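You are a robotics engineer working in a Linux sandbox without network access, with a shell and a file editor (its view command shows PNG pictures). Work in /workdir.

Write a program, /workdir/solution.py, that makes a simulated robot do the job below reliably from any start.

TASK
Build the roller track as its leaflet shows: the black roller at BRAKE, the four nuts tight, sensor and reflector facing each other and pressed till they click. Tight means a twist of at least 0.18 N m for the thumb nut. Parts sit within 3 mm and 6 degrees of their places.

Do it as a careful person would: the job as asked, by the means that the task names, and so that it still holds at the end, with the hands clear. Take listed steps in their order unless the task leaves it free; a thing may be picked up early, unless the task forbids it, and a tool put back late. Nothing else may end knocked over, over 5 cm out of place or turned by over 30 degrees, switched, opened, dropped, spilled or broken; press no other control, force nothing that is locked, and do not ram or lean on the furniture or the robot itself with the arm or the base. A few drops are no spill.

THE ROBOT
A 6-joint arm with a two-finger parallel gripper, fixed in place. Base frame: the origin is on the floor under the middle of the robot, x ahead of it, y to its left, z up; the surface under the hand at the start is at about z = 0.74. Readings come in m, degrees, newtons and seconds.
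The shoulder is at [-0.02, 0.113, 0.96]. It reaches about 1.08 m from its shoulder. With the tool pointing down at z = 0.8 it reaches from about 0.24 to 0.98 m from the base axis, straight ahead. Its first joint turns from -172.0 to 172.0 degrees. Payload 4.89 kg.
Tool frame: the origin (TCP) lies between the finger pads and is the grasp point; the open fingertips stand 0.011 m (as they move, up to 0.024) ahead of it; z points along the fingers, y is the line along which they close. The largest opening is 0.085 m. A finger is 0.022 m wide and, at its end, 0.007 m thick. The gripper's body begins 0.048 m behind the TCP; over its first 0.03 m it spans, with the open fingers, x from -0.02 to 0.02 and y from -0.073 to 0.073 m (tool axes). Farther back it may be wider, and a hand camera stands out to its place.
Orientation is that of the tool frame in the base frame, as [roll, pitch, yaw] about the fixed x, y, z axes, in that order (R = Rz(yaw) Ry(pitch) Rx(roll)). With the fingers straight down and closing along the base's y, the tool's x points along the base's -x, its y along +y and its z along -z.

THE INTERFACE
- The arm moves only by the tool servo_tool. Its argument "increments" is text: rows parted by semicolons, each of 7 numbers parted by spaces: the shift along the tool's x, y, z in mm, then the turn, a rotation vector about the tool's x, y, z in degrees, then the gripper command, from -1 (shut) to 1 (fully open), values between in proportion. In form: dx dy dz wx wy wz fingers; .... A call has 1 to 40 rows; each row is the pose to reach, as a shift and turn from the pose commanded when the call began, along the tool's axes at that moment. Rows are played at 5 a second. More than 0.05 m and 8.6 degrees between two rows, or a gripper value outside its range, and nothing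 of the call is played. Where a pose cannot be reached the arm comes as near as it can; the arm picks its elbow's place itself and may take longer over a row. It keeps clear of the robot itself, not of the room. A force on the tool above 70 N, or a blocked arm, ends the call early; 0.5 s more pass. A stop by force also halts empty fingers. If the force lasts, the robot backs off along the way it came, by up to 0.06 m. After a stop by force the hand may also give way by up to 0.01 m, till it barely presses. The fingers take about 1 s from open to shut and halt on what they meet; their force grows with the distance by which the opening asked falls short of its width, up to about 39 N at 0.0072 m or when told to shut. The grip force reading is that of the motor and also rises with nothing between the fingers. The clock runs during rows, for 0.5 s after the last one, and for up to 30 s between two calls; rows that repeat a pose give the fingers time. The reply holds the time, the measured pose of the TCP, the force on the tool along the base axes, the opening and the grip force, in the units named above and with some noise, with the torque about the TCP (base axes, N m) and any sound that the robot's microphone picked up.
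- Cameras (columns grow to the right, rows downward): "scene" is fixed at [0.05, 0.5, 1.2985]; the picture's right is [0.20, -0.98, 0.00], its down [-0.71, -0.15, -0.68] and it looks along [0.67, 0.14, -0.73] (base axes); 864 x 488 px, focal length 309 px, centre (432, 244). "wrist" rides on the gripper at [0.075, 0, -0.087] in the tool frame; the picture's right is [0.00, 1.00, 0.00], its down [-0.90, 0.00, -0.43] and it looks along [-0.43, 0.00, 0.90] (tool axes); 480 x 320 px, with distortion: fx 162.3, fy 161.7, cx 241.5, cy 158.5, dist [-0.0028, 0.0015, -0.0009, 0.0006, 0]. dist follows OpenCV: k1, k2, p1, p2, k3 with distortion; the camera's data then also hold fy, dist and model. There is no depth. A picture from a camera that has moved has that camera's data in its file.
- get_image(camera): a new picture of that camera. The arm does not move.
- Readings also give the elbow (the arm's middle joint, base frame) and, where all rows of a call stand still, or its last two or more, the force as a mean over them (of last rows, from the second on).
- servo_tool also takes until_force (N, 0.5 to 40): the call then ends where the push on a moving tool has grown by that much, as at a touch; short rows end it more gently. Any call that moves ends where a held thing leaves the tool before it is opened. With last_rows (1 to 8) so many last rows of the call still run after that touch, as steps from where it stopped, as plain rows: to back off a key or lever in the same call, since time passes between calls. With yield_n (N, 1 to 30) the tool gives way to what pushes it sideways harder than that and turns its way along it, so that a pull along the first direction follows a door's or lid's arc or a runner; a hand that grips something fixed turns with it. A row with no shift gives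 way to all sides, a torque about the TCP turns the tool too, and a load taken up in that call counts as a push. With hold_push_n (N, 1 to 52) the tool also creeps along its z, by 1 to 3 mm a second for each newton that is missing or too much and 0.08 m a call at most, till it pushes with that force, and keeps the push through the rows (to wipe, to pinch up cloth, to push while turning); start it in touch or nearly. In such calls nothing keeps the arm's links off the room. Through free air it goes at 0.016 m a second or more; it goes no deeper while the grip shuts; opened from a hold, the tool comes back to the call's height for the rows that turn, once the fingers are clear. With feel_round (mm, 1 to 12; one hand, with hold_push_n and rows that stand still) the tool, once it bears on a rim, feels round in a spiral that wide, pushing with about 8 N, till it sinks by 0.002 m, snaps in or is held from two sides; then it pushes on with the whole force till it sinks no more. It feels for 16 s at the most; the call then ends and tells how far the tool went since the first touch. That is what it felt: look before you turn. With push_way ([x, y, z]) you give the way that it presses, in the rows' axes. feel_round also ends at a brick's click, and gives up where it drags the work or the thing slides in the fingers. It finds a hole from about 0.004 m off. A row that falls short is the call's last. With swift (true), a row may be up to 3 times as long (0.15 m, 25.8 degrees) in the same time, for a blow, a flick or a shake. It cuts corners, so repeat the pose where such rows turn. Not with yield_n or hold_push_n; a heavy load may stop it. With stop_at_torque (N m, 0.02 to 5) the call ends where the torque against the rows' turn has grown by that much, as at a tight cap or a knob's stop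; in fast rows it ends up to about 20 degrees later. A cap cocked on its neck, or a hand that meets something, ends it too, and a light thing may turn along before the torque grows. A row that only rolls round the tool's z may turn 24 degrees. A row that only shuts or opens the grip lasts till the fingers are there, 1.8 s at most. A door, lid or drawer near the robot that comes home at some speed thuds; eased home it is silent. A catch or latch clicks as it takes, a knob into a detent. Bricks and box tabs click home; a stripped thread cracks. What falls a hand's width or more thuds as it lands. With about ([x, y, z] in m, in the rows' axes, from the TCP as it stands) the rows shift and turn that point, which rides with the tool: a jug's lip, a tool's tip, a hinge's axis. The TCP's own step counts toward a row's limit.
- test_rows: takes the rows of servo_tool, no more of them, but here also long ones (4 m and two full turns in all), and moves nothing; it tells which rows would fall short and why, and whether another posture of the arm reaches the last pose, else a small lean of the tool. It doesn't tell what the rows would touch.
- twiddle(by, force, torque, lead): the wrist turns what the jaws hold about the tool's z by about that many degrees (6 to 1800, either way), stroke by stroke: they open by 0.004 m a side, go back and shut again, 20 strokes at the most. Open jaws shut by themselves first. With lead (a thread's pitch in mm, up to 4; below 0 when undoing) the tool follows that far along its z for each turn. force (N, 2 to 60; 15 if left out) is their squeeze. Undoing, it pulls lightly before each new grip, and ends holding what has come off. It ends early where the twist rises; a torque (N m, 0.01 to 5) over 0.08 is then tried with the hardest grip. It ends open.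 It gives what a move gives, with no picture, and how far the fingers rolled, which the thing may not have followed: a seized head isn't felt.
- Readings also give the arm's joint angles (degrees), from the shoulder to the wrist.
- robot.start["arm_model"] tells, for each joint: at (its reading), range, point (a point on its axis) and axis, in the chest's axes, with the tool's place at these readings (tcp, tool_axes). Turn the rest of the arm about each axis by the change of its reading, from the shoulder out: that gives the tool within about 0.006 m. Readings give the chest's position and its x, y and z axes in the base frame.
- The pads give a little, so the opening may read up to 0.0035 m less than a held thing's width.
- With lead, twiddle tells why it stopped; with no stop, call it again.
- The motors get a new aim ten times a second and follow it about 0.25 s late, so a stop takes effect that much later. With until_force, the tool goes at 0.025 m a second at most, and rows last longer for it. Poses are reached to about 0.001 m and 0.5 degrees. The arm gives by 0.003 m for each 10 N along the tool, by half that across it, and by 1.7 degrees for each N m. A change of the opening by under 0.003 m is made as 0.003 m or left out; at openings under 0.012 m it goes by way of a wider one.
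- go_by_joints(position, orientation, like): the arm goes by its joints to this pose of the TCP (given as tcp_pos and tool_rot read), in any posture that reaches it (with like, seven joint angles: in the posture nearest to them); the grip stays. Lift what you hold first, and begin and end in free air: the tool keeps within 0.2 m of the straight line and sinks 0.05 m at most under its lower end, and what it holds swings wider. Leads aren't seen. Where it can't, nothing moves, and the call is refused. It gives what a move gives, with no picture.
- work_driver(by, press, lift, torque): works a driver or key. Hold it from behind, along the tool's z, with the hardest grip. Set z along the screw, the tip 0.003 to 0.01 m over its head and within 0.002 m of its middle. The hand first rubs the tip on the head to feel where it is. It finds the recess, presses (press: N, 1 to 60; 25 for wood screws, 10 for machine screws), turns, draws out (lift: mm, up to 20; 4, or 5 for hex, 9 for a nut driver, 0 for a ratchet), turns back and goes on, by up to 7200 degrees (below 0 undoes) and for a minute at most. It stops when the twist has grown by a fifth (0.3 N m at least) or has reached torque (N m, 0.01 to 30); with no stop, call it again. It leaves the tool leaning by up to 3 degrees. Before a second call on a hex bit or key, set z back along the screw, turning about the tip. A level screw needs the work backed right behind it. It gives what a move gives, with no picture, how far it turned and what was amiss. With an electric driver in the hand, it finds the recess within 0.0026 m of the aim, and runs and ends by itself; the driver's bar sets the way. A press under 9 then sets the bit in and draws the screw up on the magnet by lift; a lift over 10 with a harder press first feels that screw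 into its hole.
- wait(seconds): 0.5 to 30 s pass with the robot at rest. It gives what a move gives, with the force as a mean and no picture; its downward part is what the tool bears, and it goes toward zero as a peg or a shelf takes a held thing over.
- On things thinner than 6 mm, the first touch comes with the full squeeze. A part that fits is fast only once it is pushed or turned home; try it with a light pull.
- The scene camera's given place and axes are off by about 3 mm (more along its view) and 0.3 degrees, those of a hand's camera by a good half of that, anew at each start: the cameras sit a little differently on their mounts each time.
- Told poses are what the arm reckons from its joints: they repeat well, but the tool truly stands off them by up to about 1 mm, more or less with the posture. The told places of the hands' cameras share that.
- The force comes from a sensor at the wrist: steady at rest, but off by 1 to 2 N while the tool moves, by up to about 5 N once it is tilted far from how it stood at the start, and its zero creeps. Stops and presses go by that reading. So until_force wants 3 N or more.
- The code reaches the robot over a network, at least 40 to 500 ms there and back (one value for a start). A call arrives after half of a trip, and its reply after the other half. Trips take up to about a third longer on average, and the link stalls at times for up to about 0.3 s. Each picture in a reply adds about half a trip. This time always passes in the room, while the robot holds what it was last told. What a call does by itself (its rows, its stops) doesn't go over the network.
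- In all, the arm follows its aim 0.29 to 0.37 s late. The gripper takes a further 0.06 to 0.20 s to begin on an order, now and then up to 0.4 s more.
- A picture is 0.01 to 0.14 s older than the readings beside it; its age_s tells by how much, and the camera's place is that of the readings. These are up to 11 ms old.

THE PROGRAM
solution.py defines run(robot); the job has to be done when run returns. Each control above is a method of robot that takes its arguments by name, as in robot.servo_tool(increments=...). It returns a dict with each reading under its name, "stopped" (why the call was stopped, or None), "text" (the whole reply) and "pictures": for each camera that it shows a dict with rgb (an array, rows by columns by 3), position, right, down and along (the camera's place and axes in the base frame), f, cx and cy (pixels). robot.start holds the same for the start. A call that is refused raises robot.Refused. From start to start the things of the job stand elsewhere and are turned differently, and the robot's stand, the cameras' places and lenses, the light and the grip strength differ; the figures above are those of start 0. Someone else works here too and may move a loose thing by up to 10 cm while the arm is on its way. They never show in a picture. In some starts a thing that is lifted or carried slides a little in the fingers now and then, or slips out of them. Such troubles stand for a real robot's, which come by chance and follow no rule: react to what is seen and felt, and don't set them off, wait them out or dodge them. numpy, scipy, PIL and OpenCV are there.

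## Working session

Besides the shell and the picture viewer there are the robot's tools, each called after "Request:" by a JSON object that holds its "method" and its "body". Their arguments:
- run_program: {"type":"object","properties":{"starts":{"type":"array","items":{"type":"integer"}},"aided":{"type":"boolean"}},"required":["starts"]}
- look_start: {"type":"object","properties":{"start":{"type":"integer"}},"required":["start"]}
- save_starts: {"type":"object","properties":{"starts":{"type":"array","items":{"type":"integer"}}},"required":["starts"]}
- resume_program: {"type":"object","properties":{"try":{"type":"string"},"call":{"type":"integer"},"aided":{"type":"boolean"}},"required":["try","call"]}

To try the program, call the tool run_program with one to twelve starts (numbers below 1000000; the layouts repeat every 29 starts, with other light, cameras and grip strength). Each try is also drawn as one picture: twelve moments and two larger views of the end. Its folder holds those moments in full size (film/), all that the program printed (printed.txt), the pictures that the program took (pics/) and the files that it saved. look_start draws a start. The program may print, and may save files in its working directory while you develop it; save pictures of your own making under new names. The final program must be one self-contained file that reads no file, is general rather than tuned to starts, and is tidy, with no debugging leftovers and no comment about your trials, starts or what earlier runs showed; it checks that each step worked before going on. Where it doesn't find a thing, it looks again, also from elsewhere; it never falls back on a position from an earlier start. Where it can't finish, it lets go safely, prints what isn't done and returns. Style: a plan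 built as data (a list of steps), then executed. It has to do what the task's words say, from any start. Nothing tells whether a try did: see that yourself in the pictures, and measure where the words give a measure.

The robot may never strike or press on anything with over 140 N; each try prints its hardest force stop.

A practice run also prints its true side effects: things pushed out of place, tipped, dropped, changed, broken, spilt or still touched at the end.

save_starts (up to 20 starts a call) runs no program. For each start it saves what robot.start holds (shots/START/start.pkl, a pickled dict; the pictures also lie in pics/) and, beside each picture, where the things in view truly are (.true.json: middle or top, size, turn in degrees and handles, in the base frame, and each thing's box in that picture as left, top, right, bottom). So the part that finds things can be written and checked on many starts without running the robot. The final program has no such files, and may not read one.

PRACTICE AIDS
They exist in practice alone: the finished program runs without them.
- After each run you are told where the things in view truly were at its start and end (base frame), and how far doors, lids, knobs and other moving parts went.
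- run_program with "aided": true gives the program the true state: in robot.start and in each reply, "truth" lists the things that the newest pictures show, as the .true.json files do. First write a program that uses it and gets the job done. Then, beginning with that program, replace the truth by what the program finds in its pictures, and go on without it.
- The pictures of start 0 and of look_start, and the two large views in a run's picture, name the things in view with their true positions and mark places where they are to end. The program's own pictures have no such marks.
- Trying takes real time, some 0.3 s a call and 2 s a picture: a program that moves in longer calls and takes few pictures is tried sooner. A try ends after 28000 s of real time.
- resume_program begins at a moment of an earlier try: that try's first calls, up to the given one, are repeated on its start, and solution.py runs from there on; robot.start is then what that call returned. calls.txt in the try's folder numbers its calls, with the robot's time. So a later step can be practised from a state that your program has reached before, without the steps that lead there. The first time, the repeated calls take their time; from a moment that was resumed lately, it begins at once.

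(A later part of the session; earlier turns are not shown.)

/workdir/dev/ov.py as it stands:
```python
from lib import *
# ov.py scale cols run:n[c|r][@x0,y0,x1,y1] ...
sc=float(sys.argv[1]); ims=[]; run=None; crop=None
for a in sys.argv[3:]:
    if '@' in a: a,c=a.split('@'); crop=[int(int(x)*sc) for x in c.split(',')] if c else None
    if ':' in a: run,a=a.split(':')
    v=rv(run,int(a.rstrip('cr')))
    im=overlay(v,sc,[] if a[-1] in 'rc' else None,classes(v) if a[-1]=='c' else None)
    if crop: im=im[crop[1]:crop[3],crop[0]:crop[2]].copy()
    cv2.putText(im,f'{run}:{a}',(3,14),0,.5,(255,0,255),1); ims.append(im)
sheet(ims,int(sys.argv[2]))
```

Request:
{"method": "run_program", "body": {"starts": [2000,2001,2002,2003,2004,2005,2006,2007,2008,2009]}}

```text
start 2000: the program ran to its end; ended at 1562 s after 474 calls; force stops 0; side effects: none; picture: runs/037_start2000/film.png
truly, at the start (base frame, m): track frame middle [0.669, 0.535, 0.784], turned -52.0 degrees; black brake roller middle [0.488, 0.799, 0.761], turned -21.0 degrees; blue roller middle [0.377, 0.843, 0.761], turned -21.0 degrees; blue roller middle [0.432, 0.821, 0.761], turned -21.0 degrees; blue roller middle [0.544, 0.778, 0.761], turned -21.0 degrees; blue roller middle [0.913, 0.365, 0.761], turned -56.0 degrees; blue roller middle [0.946, 0.315, 0.761], turned -56.0 degrees; blue roller middle [0.98, 0.266, 0.761], turned -56.0 degrees; guide rail middle [0.543, 0.387, 0.748], turned 132.0 degrees; guide rail middle [0.562, 0.428, 0.748], turned -46.0 degrees; end stop middle [0.68, 0.226, 0.758], turned -167.0 degrees; thumb nut middle [0.32, 0.656, 0.747], turned -157.0 degrees; thumb nut middle [0.846, 0.112, 0.747], turned 132.0 degrees; thumb nut middle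 [0.388, 0.671, 0.747], turned -75.0 degrees; thumb nut middle [0.859, 0.207, 0.747], turned 59.0 degrees; light sensor middle [0.798, 0.295, 0.751], turned -109.0 degrees
truly, at the end (base frame, m): track frame middle [0.669, 0.535, 0.784], turned -52.0 degrees; black brake roller middle [0.579, 0.651, 0.787], turned -52.0 degrees; blue roller middle [0.75, 0.434, 0.787], turned -52.0 degrees; blue roller middle [0.693, 0.506, 0.787], turned -52.0 degrees; blue roller middle [0.665, 0.543, 0.787], turned -52.0 degrees; blue roller middle [0.635, 0.578, 0.787], turned -52.0 degrees; blue roller middle [0.722, 0.47, 0.787], turned -52.0 degrees; blue roller middle [0.606, 0.614, 0.787], turned -52.0 degrees; guide rail middle [0.618, 0.504, 0.808], turned 128.0 degrees; guide rail middle [0.711, 0.578, 0.808], turned -52.0 degrees; end stop middle [0.773, 0.404, 0.802], turned -52.0 degrees; thumb nut middle [0.64, 0.669, 0.823], turned -174.0 degrees; thumb nut middle [0.782, 0.489, 0.823], turned 136.0 degrees; thumb nut middle [0.546, 0.595, 0.823], turned -87.0 degrees; thumb nut middle [0.688, 0.414, 0.823], turned 65.0 degrees; light sensor middle [0.641, 0.435, 0.822], turned -52.0 degrees
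The roller track is built.

start 2001: the program ran to its end; ended at 1560 s after 468 calls; force stops 0; side effects: none; picture: runs/037_start2001/film.png
truly, at the start (base frame, m): track frame middle [0.537, 0.594, 0.784], turned -45.0 degrees; black brake roller middle [0.337, 0.845, 0.761], turned -32.0 degrees; blue roller middle [0.235, 0.909, 0.761], turned -32.0 degrees; blue roller middle [0.286, 0.877, 0.761], turned -32.0 degrees; blue roller middle [0.388, 0.813, 0.761], turned -32.0 degrees; blue roller middle [0.722, 0.424, 0.761], turned -40.0 degrees; blue roller middle [0.769, 0.386, 0.761], turned -40.0 degrees; blue roller middle [0.815, 0.347, 0.761], turned -40.0 degrees; guide rail middle [0.375, 0.417, 0.748], turned -43.0 degrees; guide rail middle [0.456, 0.478, 0.748], turned -42.0 degrees; end stop middle [0.603, 0.167, 0.758], turned -47.0 degrees; thumb nut middle [0.179, 0.547, 0.747], turned -147.0 degrees; thumb nut middle [0.631, 0.126, 0.747], turned 108.0 degrees; thumb nut middle [0.31, 0.631, 0.747], turned -115.0 degrees; thumb nut middle [0.735, 0.276, 0.747], turned 18.0 degrees; light sensor middle [0.584, 0.337, 0.751], turned -131.0 degrees
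truly, at the end (base frame, m): track frame middle [0.536, 0.593, 0.784], turned -45.0 degrees; black brake roller middle [0.433, 0.698, 0.787], turned -46.0 degrees; blue roller middle [0.595, 0.534, 0.787], turned -45.0 degrees; blue roller middle [0.563, 0.566, 0.787], turned -45.0 degrees; blue roller middle [0.498, 0.632, 0.787], turned -45.0 degrees; blue roller middle [0.466, 0.665, 0.787], turned -45.0 degrees; blue roller middle [0.53, 0.599, 0.787], turned -45.0 degrees; blue roller middle [0.627, 0.502, 0.787], turned -45.0 degrees; guide rail middle [0.487, 0.557, 0.808], turned -45.0 degrees; guide rail middle [0.572, 0.641, 0.808], turned -45.0 degrees; end stop middle [0.654, 0.474, 0.802], turned -45.0 degrees; thumb nut middle [0.568, 0.475, 0.823], turned 162.0 degrees; thumb nut middle [0.654, 0.559, 0.823], turned 129.0 degrees; thumb nut middle [0.407, 0.639, 0.823], turned -138.0 degrees; thumb nut middle [0.492, 0.723, 0.823], turned 49.0 degrees; light sensor middle [0.519, 0.491, 0.822], turned -45.0 degrees
The roller track is built.

start 2002: the program ran to its end; ended at 2451 s after 769 calls; force stops 0; side effects: none; picture: runs/037_start2002/film.png
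truly, at the start (base frame, m): track frame middle [0.576, 0.683, 0.784], turned -47.0 degrees; black brake roller middle [0.268, 0.886, 0.761], turned -7.0 degrees; blue roller middle [0.149, 0.9, 0.761], turned -7.0 degrees; blue roller middle [0.209, 0.893, 0.761], turned -7.0 degrees; blue roller middle [0.328, 0.879, 0.761], turned -7.0 degrees; blue roller middle [0.813, 0.538, 0.761], turned -42.0 degrees; blue roller middle [0.857, 0.498, 0.761], turned -42.0 degrees; blue roller middle [0.902, 0.458, 0.761], turned -42.0 degrees; guide rail middle [0.4, 0.513, 0.748], turned -44.0 degrees; guide rail middle [0.464, 0.542, 0.748], turned 128.0 degrees; end stop middle [0.524, 0.356, 0.758], turned -66.0 degrees; thumb nut middle [0.28, 0.705, 0.747], turned -65.0 degrees; thumb nut middle [0.644, 0.349, 0.747], turned -66.0 degrees; thumb nut middle [0.244, 0.646, 0.747], turned 127.0 degrees; light sensor middle [0.694, 0.396, 0.751], turned 25.0 degrees; reflector middle [0.663, 0.431, 0.75], turned -31.0 degrees
truly, at the end (base frame, m): track frame middle [0.55, 0.652, 0.784], turned -47.0 degrees; black brake roller middle [0.451, 0.759, 0.787], turned -47.0 degrees; blue roller middle [0.64, 0.558, 0.787], turned -47.0 degrees; blue roller middle [0.608, 0.592, 0.787], turned -47.0 degrees; blue roller middle [0.577, 0.626, 0.787], turned -47.0 degrees; blue roller middle [0.483, 0.726, 0.787], turned -47.0 degrees; blue roller middle [0.546, 0.659, 0.787], turned -47.0 degrees; blue roller middle [0.514, 0.693, 0.787], turned -47.0 degrees; guide rail middle [0.501, 0.618, 0.808], turned -47.0 degrees; guide rail middle [0.588, 0.7, 0.808], turned 133.0 degrees; end stop middle [0.665, 0.53, 0.802], turned -47.0 degrees; thumb nut middle [0.422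, 0.701, 0.823], turned -86.0 degrees; thumb nut middle [0.58, 0.533, 0.823], turned -77.0 degrees; thumb nut middle [0.667, 0.615, 0.823], turned 88.0 degrees; thumb nut middle [0.51, 0.783, 0.823], turned 107.0 degrees; light sensor middle [0.531, 0.55, 0.822], turned -47.0 degrees
start thumb nut 2: the thumb nut can't be got at
start thumb nut 2: the thumb nut can't be got at
The roller track is built.

start 2003: the program ran to its end; ended at 1817 s after 516 calls; force stops 0; side effects: none; picture: runs/037_start2003/film.png
truly, at the start (base frame, m): track frame middle [0.658, 0.539, 0.784], turned 135.0 degrees; black brake roller middle [0.42, 0.749, 0.761], turned -38.0 degrees; blue roller middle [0.325, 0.823, 0.761], turned -38.0 degrees; blue roller middle [0.372, 0.786, 0.761], turned -38.0 degrees; blue roller middle [0.467, 0.712, 0.761], turned -38.0 degrees; blue roller middle [0.838, 0.332, 0.761], turned -35.0 degrees; blue roller middle [0.887, 0.298, 0.761], turned -35.0 degrees; blue roller middle [0.936, 0.263, 0.761], turned -35.0 degrees; guide rail middle [0.484, 0.366, 0.748], turned -43.0 degrees; guide rail middle [0.52, 0.462, 0.748], turned -47.0 degrees; end stop middle [0.744, 0.252, 0.758], turned 103.0 degrees; thumb nut middle [0.271, 0.514, 0.747], turned -89.0 degrees; thumb nut middle [0.697, 0.135, 0.747], turned 27.0 degrees; thumb nut middle [0.333, 0.564, 0.747], turned -11.0 degrees; thumb nut middle [0.925, 0.15, 0.747], turned 8.0 degrees; light sensor middle [0.654, 0.283, 0.751], turned -104.0 degrees
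truly, at the end (base frame, m): track frame middle [0.658, 0.539, 0.784], turned 135.0 degrees; black brake roller middle [0.761, 0.436, 0.787], turned -46.0 degrees; blue roller middle [0.599, 0.599, 0.787], turned -45.0 degrees; blue roller middle [0.632, 0.567, 0.787], turned -45.0 degrees; blue roller middle [0.696, 0.502, 0.787], turned -45.0 degrees; blue roller middle [0.729, 0.469, 0.787], turned -45.0 degrees; blue roller middle [0.664, 0.535, 0.787], turned -45.0 degrees; blue roller middle [0.567, 0.632, 0.787], turned -45.0 degrees; guide rail middle [0.706, 0.576, 0.808], turned -45.0 degrees; guide rail middle [0.622, 0.492, 0.808], turned 135.0 degrees; end stop middle [0.54, 0.659, 0.802], turned 135.0 degrees; thumb nut middle [0.702, 0.41, 0.823], turned -139.0 degrees; thumb nut middle [0.625, 0.658, 0.823], turned 42.0 degrees; thumb nut middle [0.787, 0.494, 0.823], turned -48.0 degrees; thumb nut middle [0.54, 0.573, 0.823], turned 18.0 degrees; light sensor middle [0.675, 0.642, 0.822], turned 134.0 degrees
put on the sensor: stopped in row 6: the held thing left the tool; the commanded
The roller track is built.

start 2004: the program ran to its end; ended at 1584 s after 472 calls; force stops 0; side effects: none; picture: runs/037_start2004/film.png
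truly, at the start (base frame, m): track frame middle [0.604, 0.46, 0.784], turned 129.0 degrees; black brake roller middle [0.385, 0.729, 0.761], turned -40.0 degrees; blue roller middle [0.292, 0.806, 0.761], turned -40.0 degrees; blue roller middle [0.338, 0.768, 0.761], turned -40.0 degrees; blue roller middle [0.431, 0.691, 0.761], turned -40.0 degrees; blue roller middle [0.8, 0.312, 0.761], turned -49.0 degrees; blue roller middle [0.839, 0.267, 0.761], turned -49.0 degrees; blue roller middle [0.878, 0.221, 0.761], turned -49.0 degrees; guide rail middle [0.475, 0.323, 0.748], turned -44.0 degrees; guide rail middle [0.491, 0.357, 0.748], turned -46.0 degrees; end stop middle [0.985, 0.136, 0.758], turned 76.0 degrees; thumb nut middle [0.252, 0.534, 0.747], turned 144.0 degrees; thumb nut middle [0.717, 0.042, 0.747], turned 135.0 degrees; thumb nut middle [0.324, 0.54, 0.747], turned 142.0 degrees; thumb nut middle [0.679, 0.105, 0.747], turned -152.0 degrees; light sensor middle [0.643, 0.184, 0.751], turned 91.0 degrees
truly, at the end (base frame, m): track frame middle [0.604, 0.46, 0.784], turned 129.0 degrees; black brake roller middle [0.696, 0.346, 0.787], turned -50.0 degrees; blue roller middle [0.522, 0.56, 0.787], turned -51.0 degrees; blue roller middle [0.58, 0.489, 0.787], turned -51.0 degrees; blue roller middle [0.551, 0.525, 0.787], turned -51.0 degrees; blue roller middle [0.667, 0.382, 0.787], turned -51.0 degrees; blue roller middle [0.608, 0.454, 0.787], turned -51.0 degrees; blue roller middle [0.638, 0.417, 0.787], turned -51.0 degrees; guide rail middle [0.656, 0.491, 0.808], turned -51.0 degrees; guide rail middle [0.562, 0.416, 0.808], turned -51.0 degrees; end stop middle [0.498, 0.59, 0.802], turned 129.0 degrees; thumb nut middle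 [0.635, 0.326, 0.823], turned 91.0 degrees; thumb nut middle [0.49, 0.505, 0.823], turned -176.0 degrees; thumb nut middle [0.728, 0.402, 0.823], turned 94.0 degrees; thumb nut middle [0.583, 0.58, 0.823], turned -111.0 degrees; light sensor middle [0.63, 0.56, 0.822], turned 129.0 degrees
The roller track is built.

start 2005: the program ran to its end; ended at 764 s after 290 calls; force stops 0; side effects: none; picture: runs/037_start2005/film.png
truly, at the start (base frame, m): track frame middle [0.704, 0.517, 0.784], turned -48.0 degrees; black brake roller middle [0.501, 0.754, 0.761], turned -32.0 degrees; blue roller middle [0.4, 0.819, 0.761], turned -32.0 degrees; blue roller middle [0.451, 0.787, 0.761], turned -32.0 degrees; blue roller middle [0.552, 0.722, 0.761], turned -32.0 degrees; blue roller middle [0.931, 0.384, 0.761], turned -48.0 degrees; blue roller middle [0.971, 0.34, 0.761], turned -48.0 degrees; blue roller middle [1.011, 0.295, 0.761], turned -48.0 degrees; guide rail middle [0.511, 0.388, 0.748], turned -43.0 degrees; guide rail middle [0.503, 0.479, 0.748], turned -45.0 degrees; end stop middle [0.808, 0.033, 0.758], turned 37.0 degrees; thumb nut middle [0.359, 0.524, 0.747], turned -66.0 degrees; thumb nut middle [0.859, 0.124, 0.747], turned -107.0 degrees; thumb nut middle [0.404, 0.68, 0.747], turned 172.0 degrees; thumb nut middle [0.765, 0.16, 0.747], turned 3.0 degrees; light sensor middle [0.743, 0.266, 0.751], turned -175.0 degrees
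truly, at the end (base frame, m): track frame middle [0.69, 0.507, 0.784], turned -48.0 degrees; black brake roller middle [0.593, 0.615, 0.787], turned -48.0 degrees; blue roller middle [0.779, 0.411, 0.787], turned -48.0 degrees; blue roller middle [0.747, 0.446, 0.787], turned -48.0 degrees; blue roller middle [0.716, 0.48, 0.787], turned -48.0 degrees; blue roller middle [0.685, 0.513, 0.787], turned -48.0 degrees; blue roller middle [0.654, 0.546, 0.787], turned 132.0 degrees; blue roller middle [0.623, 0.581, 0.787], turned -48.0 degrees; guide rail middle [0.511, 0.388, 0.748], turned -43.0 degrees; guide rail middle [0.552, 0.456, 0.748], turned -45.0 degrees; end stop middle [0.808, 0.033, 0.758], turned 37.0 degrees; thumb nut middle [0.359, 0.524, 0.747], turned -66.0 degrees; thumb nut middle [0.859, 0.124, 0.747], turned -107.0 degrees; thumb nut middle [0.404, 0.68, 0.747], turned 172.0 degrees; thumb nut middle [0.765, 0.16, 0.747], turned 3.0 degrees; light sensor middle [0.743, 0.266, 0.751], turned -175.0 degrees
lay in the black roller at BRAKE: stopped in row 8: the held thing left the tool
put on guide rail 1: stopped in row 5: the held thing left the tool; the command
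put on guide rail 1: the guide rail sits badly in the fingers
put on guide rail 1: the guide rail sits badly in the fingers
put on guide rail 1: the guide rail sits badly in the fingers
put on guide rail 1: the guide rail sits badly in the fingers
put on guide rail 1: the guide rail sits badly in the fingers
Not done: put on guide rail 1, put on guide rail 2, start thumb nut 1,

start 2006: the program ran to its end; ended at 1851 s after 504 calls; force stops 0; side effects: none; picture: runs/037_start2006/film.png
truly, at the start (base frame, m): track frame middle [0.569, 0.521, 0.784], turned -44.0 degrees; black brake roller middle [0.253, 0.738, 0.761], turned -53.0 degrees; blue roller middle [0.181, 0.834, 0.761], turned -53.0 degrees; blue roller middle [0.217, 0.786, 0.761], turned -53.0 degrees; blue roller middle [0.289, 0.69, 0.761], turned -53.0 degrees; blue roller middle [0.833, 0.412, 0.761], turned -67.0 degrees; blue roller middle [0.856, 0.357, 0.761], turned -67.0 degrees; blue roller middle [0.879, 0.302, 0.761], turned -67.0 degrees; guide rail middle [0.448, 0.327, 0.748], turned 135.0 degrees; guide rail middle [0.445, 0.428, 0.748], turned -43.0 degrees; end stop middle [0.675, 0.135, 0.758], turned -52.0 degrees; thumb nut middle [0.27, 0.553, 0.747], turned 18.0 degrees; thumb nut middle [0.857, 0.117, 0.747], turned 29.0 degrees; thumb nut middle [0.365, 0.672, 0.747], turned 130.0 degrees; thumb nut middle [0.752, 0.276, 0.747], turned -97.0 degrees; light sensor middle [0.588, 0.262, 0.751], turned 43.0 degrees
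truly, at the end (base frame, m): track frame middle [0.569, 0.521, 0.784], turned -44.0 degrees; black brake roller middle [0.465, 0.624, 0.787], turned -44.0 degrees; blue roller middle [0.662, 0.431, 0.787], turned -44.0 degrees; blue roller middle [0.629, 0.463, 0.787], turned -44.0 degrees; blue roller middle [0.564, 0.528, 0.787], turned -44.0 degrees; blue roller middle [0.498, 0.591, 0.787], turned -44.0 degrees; blue roller middle [0.53, 0.56, 0.787], turned -44.0 degrees; blue roller middle [0.596, 0.496, 0.787], turned -44.0 degrees; guide rail middle [0.521, 0.484, 0.808], turned 136.0 degrees; guide rail middle [0.604, 0.57, 0.808], turned -44.0 degrees; end stop middle [0.689, 0.404, 0.802], turned -44.0 degrees; thumb nut middle [0.604, 0.404, 0.823], turned -48.0 degrees; thumb nut middle [0.687, 0.49, 0.823], turned 47.0 degrees; thumb nut middle [0.438, 0.564, 0.823], turned 126.0 degrees; thumb nut middle [0.522, 0.65, 0.823], turned -73.0 degrees; light sensor middle [0.554, 0.418, 0.822], turned -43.0 degrees
lay in the blue roller 5: stopped in row 5: the held thing left the tool; the co
The roller track is built.

start 2007: the program ran to its end; ended at 1735 s after 527 calls; force stops 0; side effects: none; picture: runs/037_start2007/film.png
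truly, at the start (base frame, m): track frame middle [0.558, 0.537, 0.784], turned -39.0 degrees; black brake roller middle [0.364, 0.831, 0.761], turned -61.0 degrees; blue roller middle [0.307, 0.936, 0.761], turned -61.0 degrees; blue roller middle [0.335, 0.884, 0.761], turned -61.0 degrees; blue roller middle [0.393, 0.778, 0.761], turned -61.0 degrees; blue roller middle [0.778, 0.362, 0.761], turned -67.0 degrees; blue roller middle [0.801, 0.307, 0.761], turned -67.0 degrees; blue roller middle [0.824, 0.251, 0.761], turned -67.0 degrees; guide rail middle [0.432, 0.31, 0.748], turned -40.0 degrees; guide rail middle [0.419, 0.454, 0.748], turned -43.0 degrees; end stop middle [0.702, 0.123, 0.758], turned 134.0 degrees; thumb nut middle [0.247, 0.549, 0.747], turned 121.0 degrees; thumb nut middle [0.891, 0.149, 0.747], turned 135.0 degrees; thumb nut middle [0.306, 0.49, 0.747], turned 173.0 degrees; thumb nut middle [0.669, 0.173, 0.747], turned 11.0 degrees; light sensor middle [0.656, 0.298, 0.751], turned 72.0 degrees
truly, at the end (base frame, m): track frame middle [0.557, 0.537, 0.784], turned -39.0 degrees; black brake roller middle [0.444, 0.628, 0.787], turned -39.0 degrees; blue roller middle [0.48, 0.599, 0.787], turned -39.0 degrees; blue roller middle [0.66, 0.457, 0.787], turned -39.0 degrees; blue roller middle [0.516, 0.571, 0.787], turned -39.0 degrees; blue roller middle [0.552, 0.542, 0.787], turned -39.0 degrees; blue roller middle [0.623, 0.485, 0.787], turned -39.0 degrees; blue roller middle [0.588, 0.513, 0.787], turned -39.0 degrees; guide rail middle [0.514, 0.494, 0.808], turned -39.0 degrees; guide rail middle [0.588, 0.588, 0.808], turned -39.0 degrees; end stop middle [0.689, 0.432, 0.802], turned 142.0 degrees; thumb nut middle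 [0.499, 0.66, 0.823], turned -46.0 degrees; thumb nut middle [0.678, 0.517, 0.823], turned 127.0 degrees; thumb nut middle [0.424, 0.566, 0.823], turned 144.0 degrees; thumb nut middle [0.604, 0.423, 0.823], turned 17.0 degrees; light sensor middle [0.553, 0.433, 0.822], turned -38.0 degrees
put on the end stop: stopped in row 8: the held thing left the tool; the command
The roller track is built.

start 2008: the program ran to its end; ended at 1605 s after 481 calls; force stops 0; side effects: none; picture: runs/037_start2008/film.png
truly, at the start (base frame, m): track frame middle [0.536, 0.656, 0.784], turned -49.0 degrees; black brake roller middle [0.19, 0.805, 0.761], turned -67.0 degrees; blue roller middle [0.143, 0.915, 0.761], turned -67.0 degrees; blue roller middle [0.166, 0.86, 0.761], turned -67.0 degrees; blue roller middle [0.213, 0.749, 0.761], turned -67.0 degrees; blue roller middle [0.711, 0.456, 0.761], turned -43.0 degrees; blue roller middle [0.755, 0.415, 0.761], turned -43.0 degrees; blue roller middle [0.799, 0.374, 0.761], turned -43.0 degrees; guide rail middle [0.319, 0.523, 0.748], turned 137.0 degrees; guide rail middle [0.426, 0.525, 0.748], turned -44.0 degrees; end stop middle [0.736, 0.242, 0.758], turned -79.0 degrees; thumb nut middle [0.111, 0.665, 0.747], turned -148.0 degrees; thumb nut middle [0.603, 0.337, 0.747], turned -131.0 degrees; thumb nut middle [0.287, 0.693, 0.747], turned -118.0 degrees; thumb nut middle [0.634, 0.226, 0.747], turned 24.0 degrees; light sensor middle [0.556, 0.368, 0.751], turned 113.0 degrees
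truly, at the end (base frame, m): track frame middle [0.534, 0.652, 0.784], turned -49.0 degrees; black brake roller middle [0.439, 0.762, 0.787], turned -49.0 degrees; blue roller middle [0.619, 0.554, 0.787], turned -49.0 degrees; blue roller middle [0.589, 0.589, 0.787], turned -49.0 degrees; blue roller middle [0.529, 0.659, 0.787], turned -49.0 degrees; blue roller middle [0.469, 0.728, 0.787], turned -49.0 degrees; blue roller middle [0.499, 0.694, 0.787], turned -49.0 degrees; blue roller middle [0.558, 0.623, 0.787], turned -49.0 degrees; guide rail middle [0.483, 0.62, 0.808], turned 130.0 degrees; guide rail middle [0.574, 0.697, 0.808], turned -49.0 degrees; end stop middle [0.644, 0.525, 0.802], turned -49.0 degrees; thumb nut middle [0.649, 0.61, 0.823], turned 156.0 degrees; thumb nut middle [0.499, 0.785, 0.823], turned -115.0 degrees; thumb nut middle [0.408, 0.706, 0.823], turned -135.0 degrees; thumb nut middle [0.559, 0.532, 0.823], turned 34.0 degrees; light sensor middle [0.51, 0.551, 0.822], turned -49.0 degrees
The roller track is built.

start 2009: the program ran to its end; ended at 1778 s after 532 calls; force stops 0; side effects: none; picture: runs/037_start2009/film.png
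truly, at the start (base frame, m): track frame middle [0.676, 0.582, 0.784], turned -44.0 degrees; black brake roller middle [0.418, 0.773, 0.761], turned -37.0 degrees; blue roller middle [0.322, 0.845, 0.761], turned -37.0 degrees; blue roller middle [0.37, 0.809, 0.761], turned -37.0 degrees; blue roller middle [0.466, 0.738, 0.761], turned -37.0 degrees; blue roller middle [0.923, 0.459, 0.761], turned -31.0 degrees; blue roller middle [0.975, 0.428, 0.761], turned -31.0 degrees; blue roller middle [1.026, 0.397, 0.761], turned -31.0 degrees; guide rail middle [0.585, 0.346, 0.748], turned -56.0 degrees; guide rail middle [0.428, 0.413, 0.748], turned -45.0 degrees; end stop middle [0.763, 0.153, 0.758], turned 47.0 degrees; thumb nut middle [0.418, 0.498, 0.747], turned 5.0 degrees; thumb nut middle [0.849, 0.1, 0.747], turned -151.0 degrees; thumb nut middle [0.488, 0.577, 0.747], turned -35.0 degrees; thumb nut middle [0.881, 0.212, 0.747], turned -56.0 degrees; light sensor middle [0.765, 0.326, 0.751], turned -50.0 degrees
truly, at the end (base frame, m): track frame middle [0.648, 0.557, 0.784], turned -44.0 degrees; black brake roller middle [0.543, 0.658, 0.787], turned -43.0 degrees; blue roller middle [0.741, 0.467, 0.787], turned -44.0 degrees; blue roller middle [0.709, 0.5, 0.787], turned -44.0 degrees; blue roller middle [0.676, 0.532, 0.787], turned -43.0 degrees; blue roller middle [0.643, 0.563, 0.787], turned 137.0 degrees; blue roller middle [0.577, 0.626, 0.787], turned -44.0 degrees; blue roller middle [0.609, 0.594, 0.787], turned -44.0 degrees; guide rail middle [0.684, 0.605, 0.808], turned -44.0 degrees; guide rail middle [0.6, 0.519, 0.808], turned -43.0 degrees; end stop middle [0.771, 0.441, 0.802], turned 136.0 degrees; thumb nut middle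 [0.6, 0.685, 0.823], turned -18.0 degrees; thumb nut middle [0.767, 0.527, 0.823], turned -145.0 degrees; thumb nut middle [0.518, 0.598, 0.823], turned -72.0 degrees; thumb nut middle [0.684, 0.44, 0.823], turned -49.0 degrees; light sensor middle [0.634, 0.454, 0.822], turned -44.0 degrees
lay in the blue roller 1: the blue roller sits badly in the fingers
The roller track is built.
```

```bash
cd /workdir/runs/037_start2005; grep -n "== put on guide rail 1" log.txt; awk '/== put on guide rail 1/{f=1} f' log.txt | cut -c1-220 | head -120
```

```text
381:== put on guide rail 1
== put on guide rail 1
 mount guide rail
 route 0.1s guide rail [-106. -176.    7.] [(0, 82, 0), (0, 80, 0)]
 take
   #169 t442 servo  19 p [-130.21 -158.48 97.04] F [ 0.3  0.5 -0.3] w 26.5 
        err [0.11 -0.72 -0.19 0.20 -0.10 0.11]
   #170 picture
  observe 0.2s 9 new: gone:
   #171 t445 servo  4 p [-130.73 -158.15 71.94] F [-1.1  0.6  0.1] w 26.5 
        err [-0.10 0.23 -0.09 0.10 -0.10 0.09]
   #172 t448 servo {'until_force': 6} 10 p [-130.50 -158.35 38.54] F [-0.3  0.4  0.3] w 26.5 
        err [-0.31 0.01 0.31 -0.30 -0.10 -0.41]
   #173 t450 servo {'until_force': 6} 7 p [-131.22 -158.24 26.94] F [-0.2  0.3 -0.2] w 26.5 
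        err [0.39 0.16 -0.09 0.20 0.40 0.09]
   #174 t453 servo  1 p [-131.15 -158.17 27.04] F [-0.4  0.1 -0.1] w 16.0 
   #175 t455 servo  8 p [-130.98 -158.87 77.24] F [ 0.1  0.4 -1.4] w 16.0 
        err [0.19 -0.48 -0.39 0.20 0.00 0.09]
   #176 picture
  held 0.97 0.91 [0.18 0.59 -0.06 0.00 -1.39 -0.00]
 insert guide rail
   #177 t458 servo  12 p [-107.80 -108.57 163.54] F [-0.3  0.1 -0.5] w 0.0 heard: thud|stopped in row 5: the held thing left the tool; the commanded pose is now the measured one
        err [75.19 -167.99 -30.31 -0.17 -0.99 -1.91]
!! TROUBLE stopped in row 5: the held thing left the tool; the commanded pose is now the measured one
 recover
   #178 t460 servo  1 p [-107.80 -108.43 163.54] F [-0.4  0.1 -0.5] w 0.0 
   #179 t462 servo  1 p [-107.80 -108.43 163.54] F [-0.2  0.1 -0.5] w 6.1 
   #180 t465 servo  9 p [-107.69 -109.21 233.24] F [-0.   0.3 -0.2] w 6.1 
        err [0.41 -0.41 0.30 0.00 0.00 0.00]
   #181 t470 servo  18 p [-101.12 -174.94 211.14] F [-0.1  0.1 -1. ] w 85.3 
        err [-0.23 -0.57 -0.52 -0.20 0.10 -0.10]
   #182 picture
  observe 1.1s 9 new: guide rail[-107 -160    7]0.92(0.75, 1.0, 1.0) gone:
   #183 t475 servo  8 p [-0.36 -66.12 256.24] F [-0.2  0.7 -0.3] w 85.3 
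        err [-0.16 0.22 -0.62 0.20 0.00 0.07]
   #184 picture
  frame 0.94 [690.87 506.39 -47.70]
 mount guide rail
 check guide rail
   #185 t479 servo  8 p [-7.95 44.32 169.54] F [-0.5  0.5  0.1] w 85.3 
        err [0.95 0.40 0.72 0.20 0.00 0.07]
   #186 picture
  frame 0.77 [690.31 507.07 -47.75]
  shows 0.31 0.03 [0.12 -0.22 1.81 -0.29 0.06 0.05]
   #187 t484 servo  17 p [5.07 52.93 170.54] F [-0.4  0.1 -0.4] w 85.3 
        err [0.12 0.06 -0.28 -0.00 0.10 0.17]
   #188 picture
  frame 0.56 [690.51 507.00 -47.81]
  shows 0.43 0.16 [-1.35 -3.24 -2.95 -0.55 0.75 0.93]
 route 0.1s guide rail [-107. -160.    7.] [(0, 82, 0), (0, 80, 0)]
 take
   #189 t494 servo  28 p [-130.08 -142.33 97.24] F [-0.5  0.5  0.1] w 26.5 
        err [-0.92 0.27 -0.39 -0.30 0.00 -0.26]
   #190 picture
  observe 0.5s 9 new: gone:
   #191 t497 servo  4 p [-131.10 -143.16 71.54] F [0.3 0.2 0.8] w 26.5 
        err [0.36 -0.26 0.31 0.20 0.00 0.19]
   #192 t500 servo {'until_force': 6} 10 p [-131.18 -142.95 39.54] F [0.3 0.5 0.3] w 26.5 
        err [0.43 -0.04 -0.69 0.20 0.00 0.19]
   #193 t503 servo {'until_force': 6} 8 p [-130.23 -142.05 26.64] F [-0.1  0.1  0.6] w 26.5 
        err [-0.57 0.79 0.21 -0.30 0.10 -0.31]
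   #194 t505 servo  1 p [-130.31 -141.99 26.74] F [0.1 0.1 0.6] w 16.0 
   #195 t508 servo  8 p [-130.09 -143.53 76.34] F [ 0.1 -0.3 -1.1] w 16.0 
        err [-0.62 -0.69 0.51 0.10 0.10 0.19]
   #196 picture
  held 0.57 0.94 [-0.17 0.50 -0.27 0.00 -1.16 0.28]
!! TROUBLE the guide rail sits badly in the fingers
 recover
   #197 t510 servo  1 p [-130.09 -143.53 76.24] F [-0.1 -0.4 -1.2] w 16.0 
   #198 t513 servo  8 p [-130.44 -143.62 126.34] F [ 0.2  0.4 -1. ] w 16.0 
        err [0.35 -0.07 -0.10 0.00 0.00 0.00]
   #199 t515 servo  3 p [-131.20 -142.53 62.04] F [-0.9  0.2 -0.9] w 16.0 
        err [0.42 0.38 -0.19 -0.10 0.20 -0.31]
   #200 t521 servo {'until_force': 4} 25 p [-130.78 -142.51 27.14] F [-0.3  0.7 -0.3] w 16.0 
        err [-0.00 0.38 -0.29 -0.10 -0.10 -0.01]
   #201 t523 servo  1 p [-130.78 -142.51 27.24] F [-0.5  1.   0.5] w 26.0 
   #202 t526 servo  9 p [-130.88 -143.22 96.84] F [-0.2  0.5 -0.5] w 26.0 
        err [0.03 -0.58 0.40 0.00 0.00 0.00]
   #203 t531 servo  19 p [-122.54 -207.87 211.04] F [-0.4  0.2  0.1] w 84.8 
        err [-1.10 0.22 -0.42 0.20 0.00 0.22]
   #204 picture
  observe 0.3s 9 new: guide rail[-107 -159    7]0.90(0.72, 1.0, 1.0) gone:
   #205 t535 servo  9 p [0.48 -66.18 254.84] F [-0.6  0.  -0.1] w 84.8 
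        err [-0.11 -0.49 0.78 -0.20 0.30 -0.13]
   #206 picture
  frame 0.99 [690.63 506.35 -47.73]
 mount guide rail
 check guide rail
   #207 t538 servo  7 p [-7.96 45.44 170.14] F [-0.3  0.4 -0.1] w 84.8 
        err [-0.17 0.42 0.12 0.20 -0.00 -0.13]
   #208 picture
  frame 0.76 [690.53 507.04 -47.78]
  shows 0.34 0.03 [0.33 -0.25 1.53 -0.07 -0.11 0.03]
   #209 t544 servo  16 p [5.10 52.44 170.04] F [-0.6  0.1  0.2] w 84.8 
        err [0.39 0.47 0.22 0.00 -0.20 0.07]
   #210 picture
  frame 0.61 [690.41 507.04 -47.83]
  shows 0.48 0.04 [-1.38 -3.52 -2.59 -0.34 0.79 1.02]
 route 0.1s guide rail [-107. -159.    7.] [(0, 82, 0), (0, 80, 0)]
 take
   #211 t553 servo  28 p [-130.96 -141.66 97.24] F [-0.3 -0.   0.1] w 26.0 
        err [0.18 0.37 -0.39 -0.10 0.20 -0.03]
   #212 picture
  observe 0.5s 9 new: gone:
   #213 t556 servo  4 p [-131.31 -141.75 72.24] F [ 0.  -0.1  0.4] w 26.0 
        err [-0.02 0.54 -0.39 0.30 -0.30 -0.13]
   #214 t559 servo {'until_force': 6} 10 p [-131.06 -142.66 38.34] F [ 0.2 -0.3 -0.2] w 26.0 
        err [-0.22 -0.38 0.51 -0.10 0.20 0.37]
   #215 t562 servo {'until_force': 6} 7 p [-131.57 -142.19 26.84] F [0.  0.6 0.5] w 26.0 
        err [0.27 0.12 0.01 -0.20 -0.30 -0.13]
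   #216 t564 servo  1 p [-131.57 -142.19 26.84] F [0.2 0.9 0.4] w 16.0 
   #217 t566 servo  8 p [-131.58 -142.05 76.64] F [ 0.   0.6 -1.3] w 16.0 
        err [0.27 0.26 0.21 0.30 0.20 -0.13]
   #218 picture
  held 0.57 0.94 [-0.11 0.57 -0.12 0.00 -0.79 0.14]
!! TROUBLE the guide rail sits badly in the fingers
 recover
   #219 t569 servo  1 p [-131.51 -141.97 76.64] F [ 0.1  0.6 -1.3] w 16.0 
   #220 t572 servo  8 p [-131.54 -141.55 126.84] F [ 0.2  0.4 -1.2] w 16.0 
        err [-0.01 0.42 -0.20 0.00 0.00 0.00]
   #221 t574 servo  3 p [-131.19 -142.81 61.24] F [-0.1 -0.1 -0.1] w 16.0 
```

```bash
cd /workdir/runs/037_start2002; awk '/== start thumb nut 2/{f=1} /== tighten thumb nut 2/{f=0} f' log.txt | grep -v "err \[" | grep -v "servo" | cut -c1-200 | head -150
```

```text
== start thumb nut 2
 mount thumb nut
 study
   #243 picture
  observe 0.3s 6 new: thumb nut[ 289 -172   13]0.89(0.86, 0.9, 1.0) gone:
 study
   #245 picture
  observe 0.1s 6 new: gone:
   #247 picture
  observe 0.2s 6 new: gone:
  attitudes [(175, [0, 0, 1]), (113, [1, 0, 0])]
 route 0.4s thumb nut [-200. -264.    8.] None
 stations
   #249 picture
  observe 0.2s 6 new: gone:
 route 6.4s thumb nut [-200. -264.    8.] None
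 look_anew
   #251 picture
  observe 0.2s 6 new: thumb nut[-201 -264    8]0.93(0.9, 0.94, 1.0) gone:
 study
   #253 picture
  observe 0.1s 6 new: gone:
   #255 picture
  observe 0.2s 6 new: gone:
  attitudes [(184, [0, 0, 1]), (112, [1, 0, 0])]
 route 0.4s thumb nut [ 290. -172.    8.] None
 stations
   #257 picture
  observe 0.2s 6 new: gone:
 route 6.1s thumb nut [ 290. -172.    8.] None
 look_anew
   #259 picture
  observe 0.3s 6 new: thumb nut[ 290 -172    8]0.90(0.89, 0.9, 1.0) sensor[ 287 -104   11]0.89(0.92, 0.87, 1.0) gone:
 study
   #261 picture
  observe 0.1s 6 new: gone:
   #263 picture
  observe 0.1s 6 new: gone:
  attitudes [(187, [0, 0, 1]), (131, [-1, 0, 0])]
 route 0.4s thumb nut [371. -76.   8.] None
 stations
   #265 picture
  observe 0.2s 6 new: gone:
 route 5.6s thumb nut [371. -76.   8.] None
 look_anew
   #267 picture
  observe 0.3s 6 new: thumb nut[371 -76   8]0.94(0.9, 0.96, 1.0) gone:
 study
   #269 picture
  observe 0.1s 6 new: gone:
   #271 picture
  observe 0.2s 6 new: gone:
  attitudes [(191, [0, 0, 1]), (131, [1, 0, 0])]
 route 0.4s thumb nut [-200. -264.    8.] None
 stations
   #273 picture
  observe 0.2s 6 new: gone:
 route 6.1s thumb nut [-200. -264.    8.] None
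 slide_clear
   #275 picture
  observe 0.2s 6 new: gone:
 look_anew
   #283 picture
  observe 0.1s 5 new: gone:
 study
   #285 picture
  observe 0.1s 5 new: gone:
   #287 picture
  observe 0.1s 5 new: gone:
  attitudes [(182, [0, 0, 1]), (139, [1, 0, 0])]
 route 0.4s thumb nut [371. -76.   8.] None
 stations
   #289 picture
  observe 0.3s 6 new: thumb nut[-189 -215    8]0.94(0.81, 1.0, 1.0) gone:
 route 5.8s thumb nut [371. -76.   8.] None
 slide_clear
   #291 picture
  observe 0.2s 6 new: gone:
 look_anew
   #299 picture
  observe 0.4s 6 new: thumb nut[ 408 -110    8]0.94(0.93, 0.95, 1.0) gone:
 study
   #301 picture
  observe 0.2s 6 new: thumb nut[-189 -214    8]0.91(0.9, 0.92, 1.0) gone:
 study
   #303 picture
  observe 0.1s 6 new: gone:
   #305 picture
  observe 0.2s 6 new: gone:
  attitudes [(170, [0, 0, 1]), (127, [-1, 0, 0])]
 route 0.4s thumb nut [-190. -215.    8.] None
 stations
   #307 picture
  observe 0.2s 6 new: gone:
 route 6.1s thumb nut [-190. -215.    8.] None
 look_anew
   #309 picture
  observe 0.2s 6 new: thumb nut[-190 -215    8]0.90(0.86, 0.92, 1.0) gone:
 study
   #311 picture
  observe 0.1s 6 new: gone:
   #313 picture
  observe 0.2s 6 new: gone:
  attitudes [(171, [0, 0, 1]), (117, [1, 0, 0])]
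 route 0.5s thumb nut [ 409. -110.    8.] None
 stations
   #315 picture
  observe 0.2s 6 new: gone:
 route 6.1s thumb nut [ 409. -110.    8.] None
 look_anew
   #317 picture
  observe 0.2s 6 new: thumb nut[ 408 -110    8]0.95(0.9, 0.98, 1.0) gone:
 study
   #319 picture
  observe 0.1s 6 new: gone:
   #321 picture
  observe 0.4s 6 new: gone:
  attitudes [(196, [0, 0, 1]), (130, [-1, 0, 0])]
 route 0.4s thumb nut [-190. -215.    8.] None
 stations
   #323 picture
  observe 0.2s 6 new: gone:
 route 6.2s thumb nut [-190. -215.    8.] None
 slide_clear
   #325 picture
  observe 0.1s 6 new: gone:
 look_anew
   #333 picture
  observe 0.1s 6 new: thumb nut[-224 -252    8]0.97(0.91, 1.0, 1.0) gone:
!! TROUBLE the thumb nut can't be got at
 recover
   #338 picture
  observe 0.2s 6 new: gone:
   #340 picture
  frame 0.97 [550.79 652.14 -46.92]
 mount thumb nut
 study
   #342 picture
  observe 0.1s 6 new: gone:
   #344 picture
  observe 0.1s 6 new: gone:
  attitudes [(175, [0, 0, 1]), (117, [1, 0, 0])]
 route 0.4s thumb nut [-224. -251.    8.] None
 stations
   #346 picture
  observe 0.2s 6 new: gone:
 route 6.2s thumb nut [-224. -251.    8.] None
 look_anew
   #348 picture
  observe 0.2s 6 new: thumb nut[-224 -252    8]0.95(0.91, 0.96, 1.0) gone:
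```

```bash
cd /workdir/dev; rm -f c.png; python3 ov.py 1.6 2 037_start2005:176 037_start2005:196 037_start2005:196r 037_start2005:182; cd ../runs/037_start2002;  awk '/== bring the frame/{f=1} /== lay in the black/{f=0} f' log.txt | cut -c1-200; awk '/== start thumb nut 2/{f=1} /== tighten thumb nut 2/{f=0} f' log.txt | grep -v "err \[" | grep -E "route|frame|TROUBLE|held|take|insert" | cut -c1-200 | tail -32
```

```text
== bring the frame within reach
 draw_frame_near
   #21 t44 servo  15 p [-0.18 1.19 124.50] F [-0.2 -0.1  0.3] w 45.3 
        err [-1.19 0.17 -1.50 0.00 -0.20 0.28]
   #22 t49 servo {'until_force': 6} 20 p [-0.06 -0.01 32.50] F [-0.3  0.1  0.2] w 45.3 
        err [0.01 0.06 0.50 -0.00 -0.10 -0.22]
   #23 t50 servo  1 p [0.51 0.01 32.70] F [ 2.2 -0.8  0.4] w 24.0 
   #24 t55 servo  18 p [6.08 -41.16 32.50] F [-3.2  8.2  0. ] w 24.0 
        err [-2.13 2.26 0.21 -0.20 -0.60 -0.30]
   #25 t57 servo  1 p [-0.07 0.07 32.50] F [-0.2  0.2 -0.1] w 44.7 
   #26 t59 servo  9 p [1.57 -2.13 102.70] F [-0.3 -0.2  0. ] w 44.7 
        err [1.23 -1.38 -0.23 0.00 0.80 0.50]
   #27 t61 servo  6 p [6.93 -34.68 193.10] F [ 0.   0.  -0.3] w 44.7 
        err [-0.61 -0.36 -0.20 0.00 0.10 -0.28]
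   #28 picture
  frame 0.88 [550.71 652.46 -46.82]
 route 0.5s thumb nut [ 409. -110.    8.] None
 route 6.1s thumb nut [ 409. -110.    8.] None
 route 0.4s thumb nut [-190. -215.    8.] None
 route 6.2s thumb nut [-190. -215.    8.] None
!! TROUBLE the thumb nut can't be got at
  frame 0.97 [550.79 652.14 -46.92]
 route 0.4s thumb nut [-224. -251.    8.] None
 route 6.2s thumb nut [-224. -251.    8.] None
 route 0.5s thumb nut [ 290. -172.    8.] None
 route 6.4s thumb nut [ 290. -172.    8.] None
 route 0.5s thumb nut [ 326. -207.    8.] None
 route 6.7s thumb nut [ 326. -207.    8.] None
 route 0.5s thumb nut [-224. -252.    8.] None
 route 6.6s thumb nut [-224. -252.    8.] None
 route 0.4s thumb nut [ 326. -206.    8.] None
 route 6.4s thumb nut [ 326. -206.    8.] None
 route 0.4s thumb nut [ 292. -243.    8.] None
 route 6.0s thumb nut [ 292. -243.    8.] None
 route 0.4s thumb nut [ 292. -243.    8.] None
 route 6.3s thumb nut [ 292. -243.    8.] None
 route 0.4s thumb nut [ 409. -110.    8.] None
 route 5.9s thumb nut [ 409. -110.    8.] None
!! TROUBLE the thumb nut can't be got at
  frame 0.96 [550.56 651.79 -46.87]
 route 0.9s thumb nut [ 374. -146.    8.] [(0, 24, 0.0), (0, 23, 0.0)]
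 take
  held 0.58 0.9 [0.17 0.56 0.14 -0.00 0.00 -0.00]
 insert thumb nut
  held 0.7 0.94 [0.10 0.56 0.14 -0.00 0.00 0.00]
  frame 0.84 [550.74 652.66 -46.97]
   #473 t1362 servo {'hold_push_n': 12, 'feel_round': 3, 'push_way': [-0.0, -1.2246467991473532e-16, 1.0]} 5 p [-122.72 58.96 108.70] F [-0.4  1.2  2.3] w 25.5 the tool went since the first touch: [-0
  frame 0.75 [550.71 651.91 -46.95]
```

View /workdir/dev/c.png

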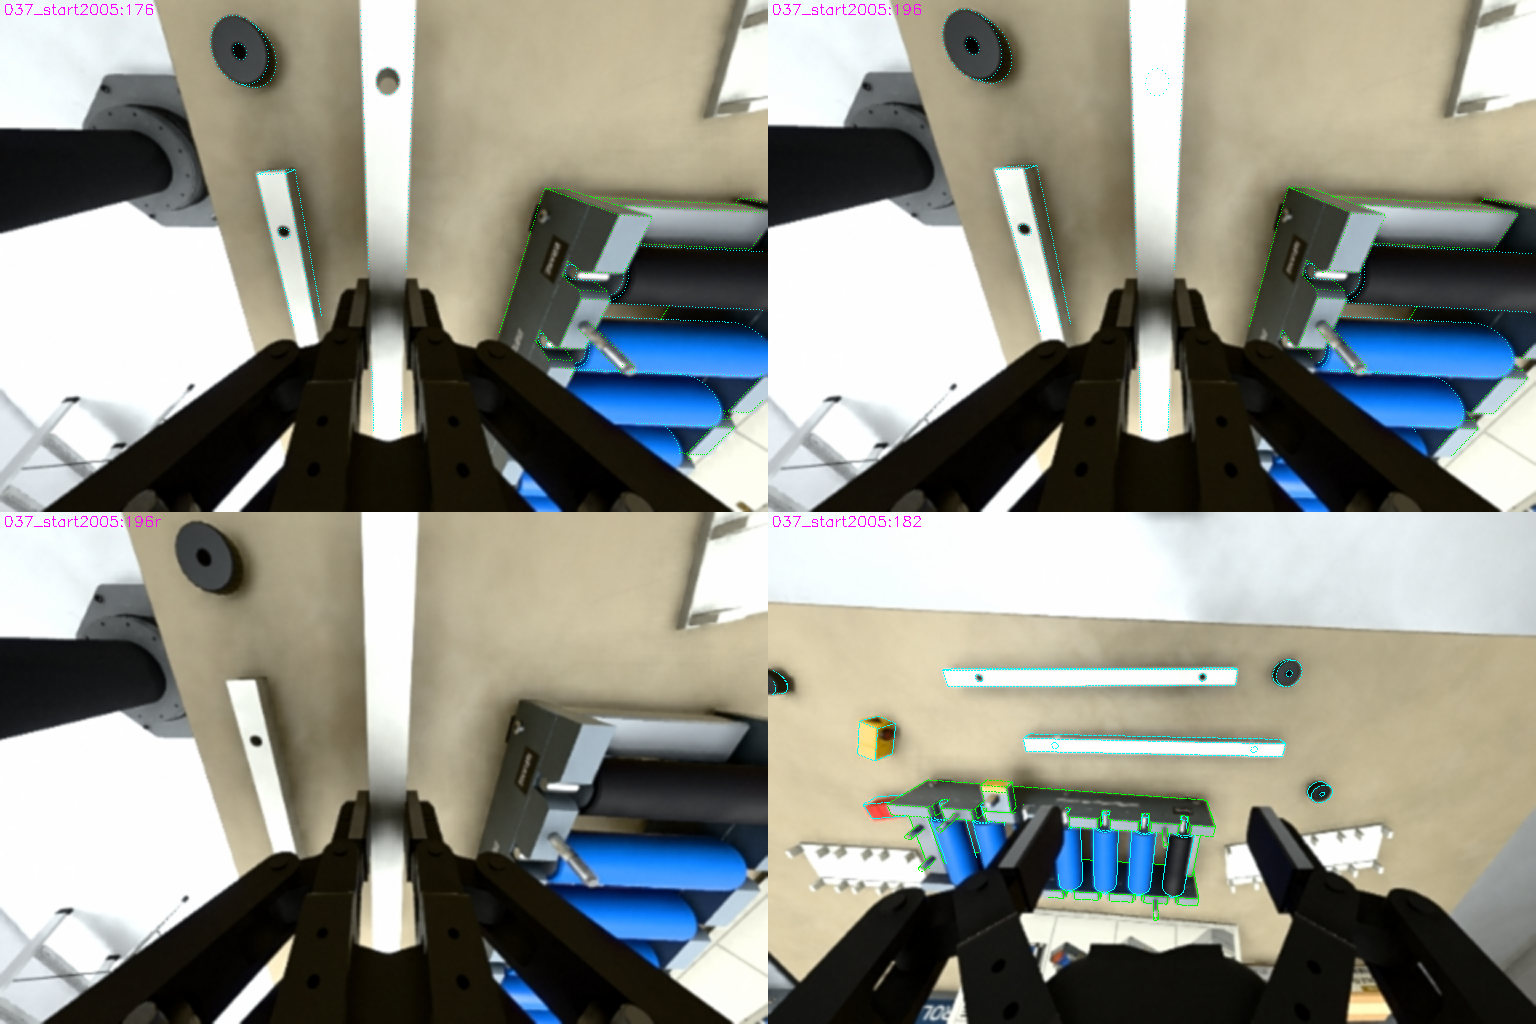

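```bash
cd /workdir/dev; cat t41.py | head -60; ls ../shots | wc -l; ls ../shots/1 ../shots/1/pics; cat ../shots/1/pics/*scene*.true.json | head -c 900
```

```text
# reach over all layouts, from the truth
from lib import *
import types
from multiprocessing import Pool
def log(*a): pass
def one(s):
    T=json.load(open(glob.glob(f'/workdir/shots/{s}/pics/*scene.true.json')[0])); T=T if isinstance(T,list) else T.get('things',T)
    B=Builder(types.SimpleNamespace(start=pickle.load(open(f'/workdir/shots/{s}/start.pkl','rb')))); b,arm=B.bench,B.arm
    K={'black':BLACK_ROLLER,'blue':BLUE_ROLLER,'guide':RAIL,'end':END_STOP,'thumb':NUT}
    for t in T:
        c=1000*np.array(t['centre']); k=t['name'].split()[0]; R=turn(Z,t['yaw'])
        if k=='track': b.frame=b.front=Pose([*c[:2],740],R)
        elif k in K: b.loose.append(Thing(K[k],Pose(c,R)))
    b.fixtures.append(Thing(LEAFLET,b.front))
    farthest = [(x, y, STUD_TOP + 45) for x, y in STUDS] + [(PEG_X, y, PEG_TOP + 60) for y in (-PEG_Y, PEG_Y)]
    ex=max(arm.posture(Pose(p, down(0)))[0] for p in b.frame(farthest)) - arm.STRETCH
    if ex>-2: b.frame=b.frame+min(ex+6,44)*unit((arm.shoulder-b.frame.p)*(1,1,0))
    st=[max(arm.posture(Pose(b.frame((x,y,z)),down(0)))[0] for x,y in P) for P,z in ((STUDS,102),(STUDS,125),([(PEG_X,PEG_Y)],105),([(PEG_X,PEG_Y)],135))]
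    out=f'{s} ex {ex:.0f} stud/peg {np.round(st)}'
    seats={x[2].kind:x[2] for x in plan() if len(x)>2 and x[0]!="lay in the blue roller 6"}
    for t in sorted(b.loose,key=lambda t:-np.linalg.norm((t.pose.p-arm.shoulder)[:2]))[:4]:
        if np.linalg.norm((t.pose.p-arm.shoulder)[:2])<900: break
        ch=B.route(t,seats[t.kind])
        out+=f' | {t.kind.name[:5]} '+(str([(round(angle((p*g.tool).R[:,2],-Z)),round(arm.posture(p*g.tool)[0]),g.cost) for p,g in ch]) if ch else 'NONE')
    return out
if __name__=='__main__':
    for o in Pool(2).map(one,list(map(int,sys.argv[1:])) or range(29)): print(o)
152
../shots/1:
pics
start.pkl

../shots/1/pics:
000_scene.json
000_scene.png
000_scene.true.json
000_wrist.json
000_wrist.png
000_wrist.true.json
{"time_s": 0.0, "things": [{"name": "track frame", "centre": [0.576, 0.683, 0.784], "size": [0.36, 0.2, 0.088], "yaw": -47.0, "tilt": 0, "foot_top_z": [0.74, 0.828], "box": [263, 317, 372, 371]}, {"name": "black brake roller", "centre": [0.268, 0.886, 0.761], "size": [0.03, 0.03, 0.132], "yaw": -7.0, "tilt": 90, "foot_top_z": [0.743, 0.778], "box": [215, 332, 229, 352]}, {"name": "blue roller", "centre": [0.149, 0.9, 0.761], "size": [0.03, 0.03, 0.132], "yaw": -7.0, "tilt": 90, "foot_top_z": [0.743, 0.778], "box": [175, 337, 192, 359]}, {"name": "blue roller", "centre": [0.209, 0.893, 0.761], "size": [0.03, 0.03, 0.132], "yaw": -7.0, "tilt": 90, "foot_top_z": [0.743, 0.778], "box": [195, 334, 211, 355]}, {"name": "blue roller", "centre": [0.328, 0.879, 0.761], "size": [0.03, 0.03, 0.132], "yaw": -7.0, "tilt": 90, "foot_top_z": [0.743, 0.778], "box": [234, 329, 246, 349]}, {"name": "blue 
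```

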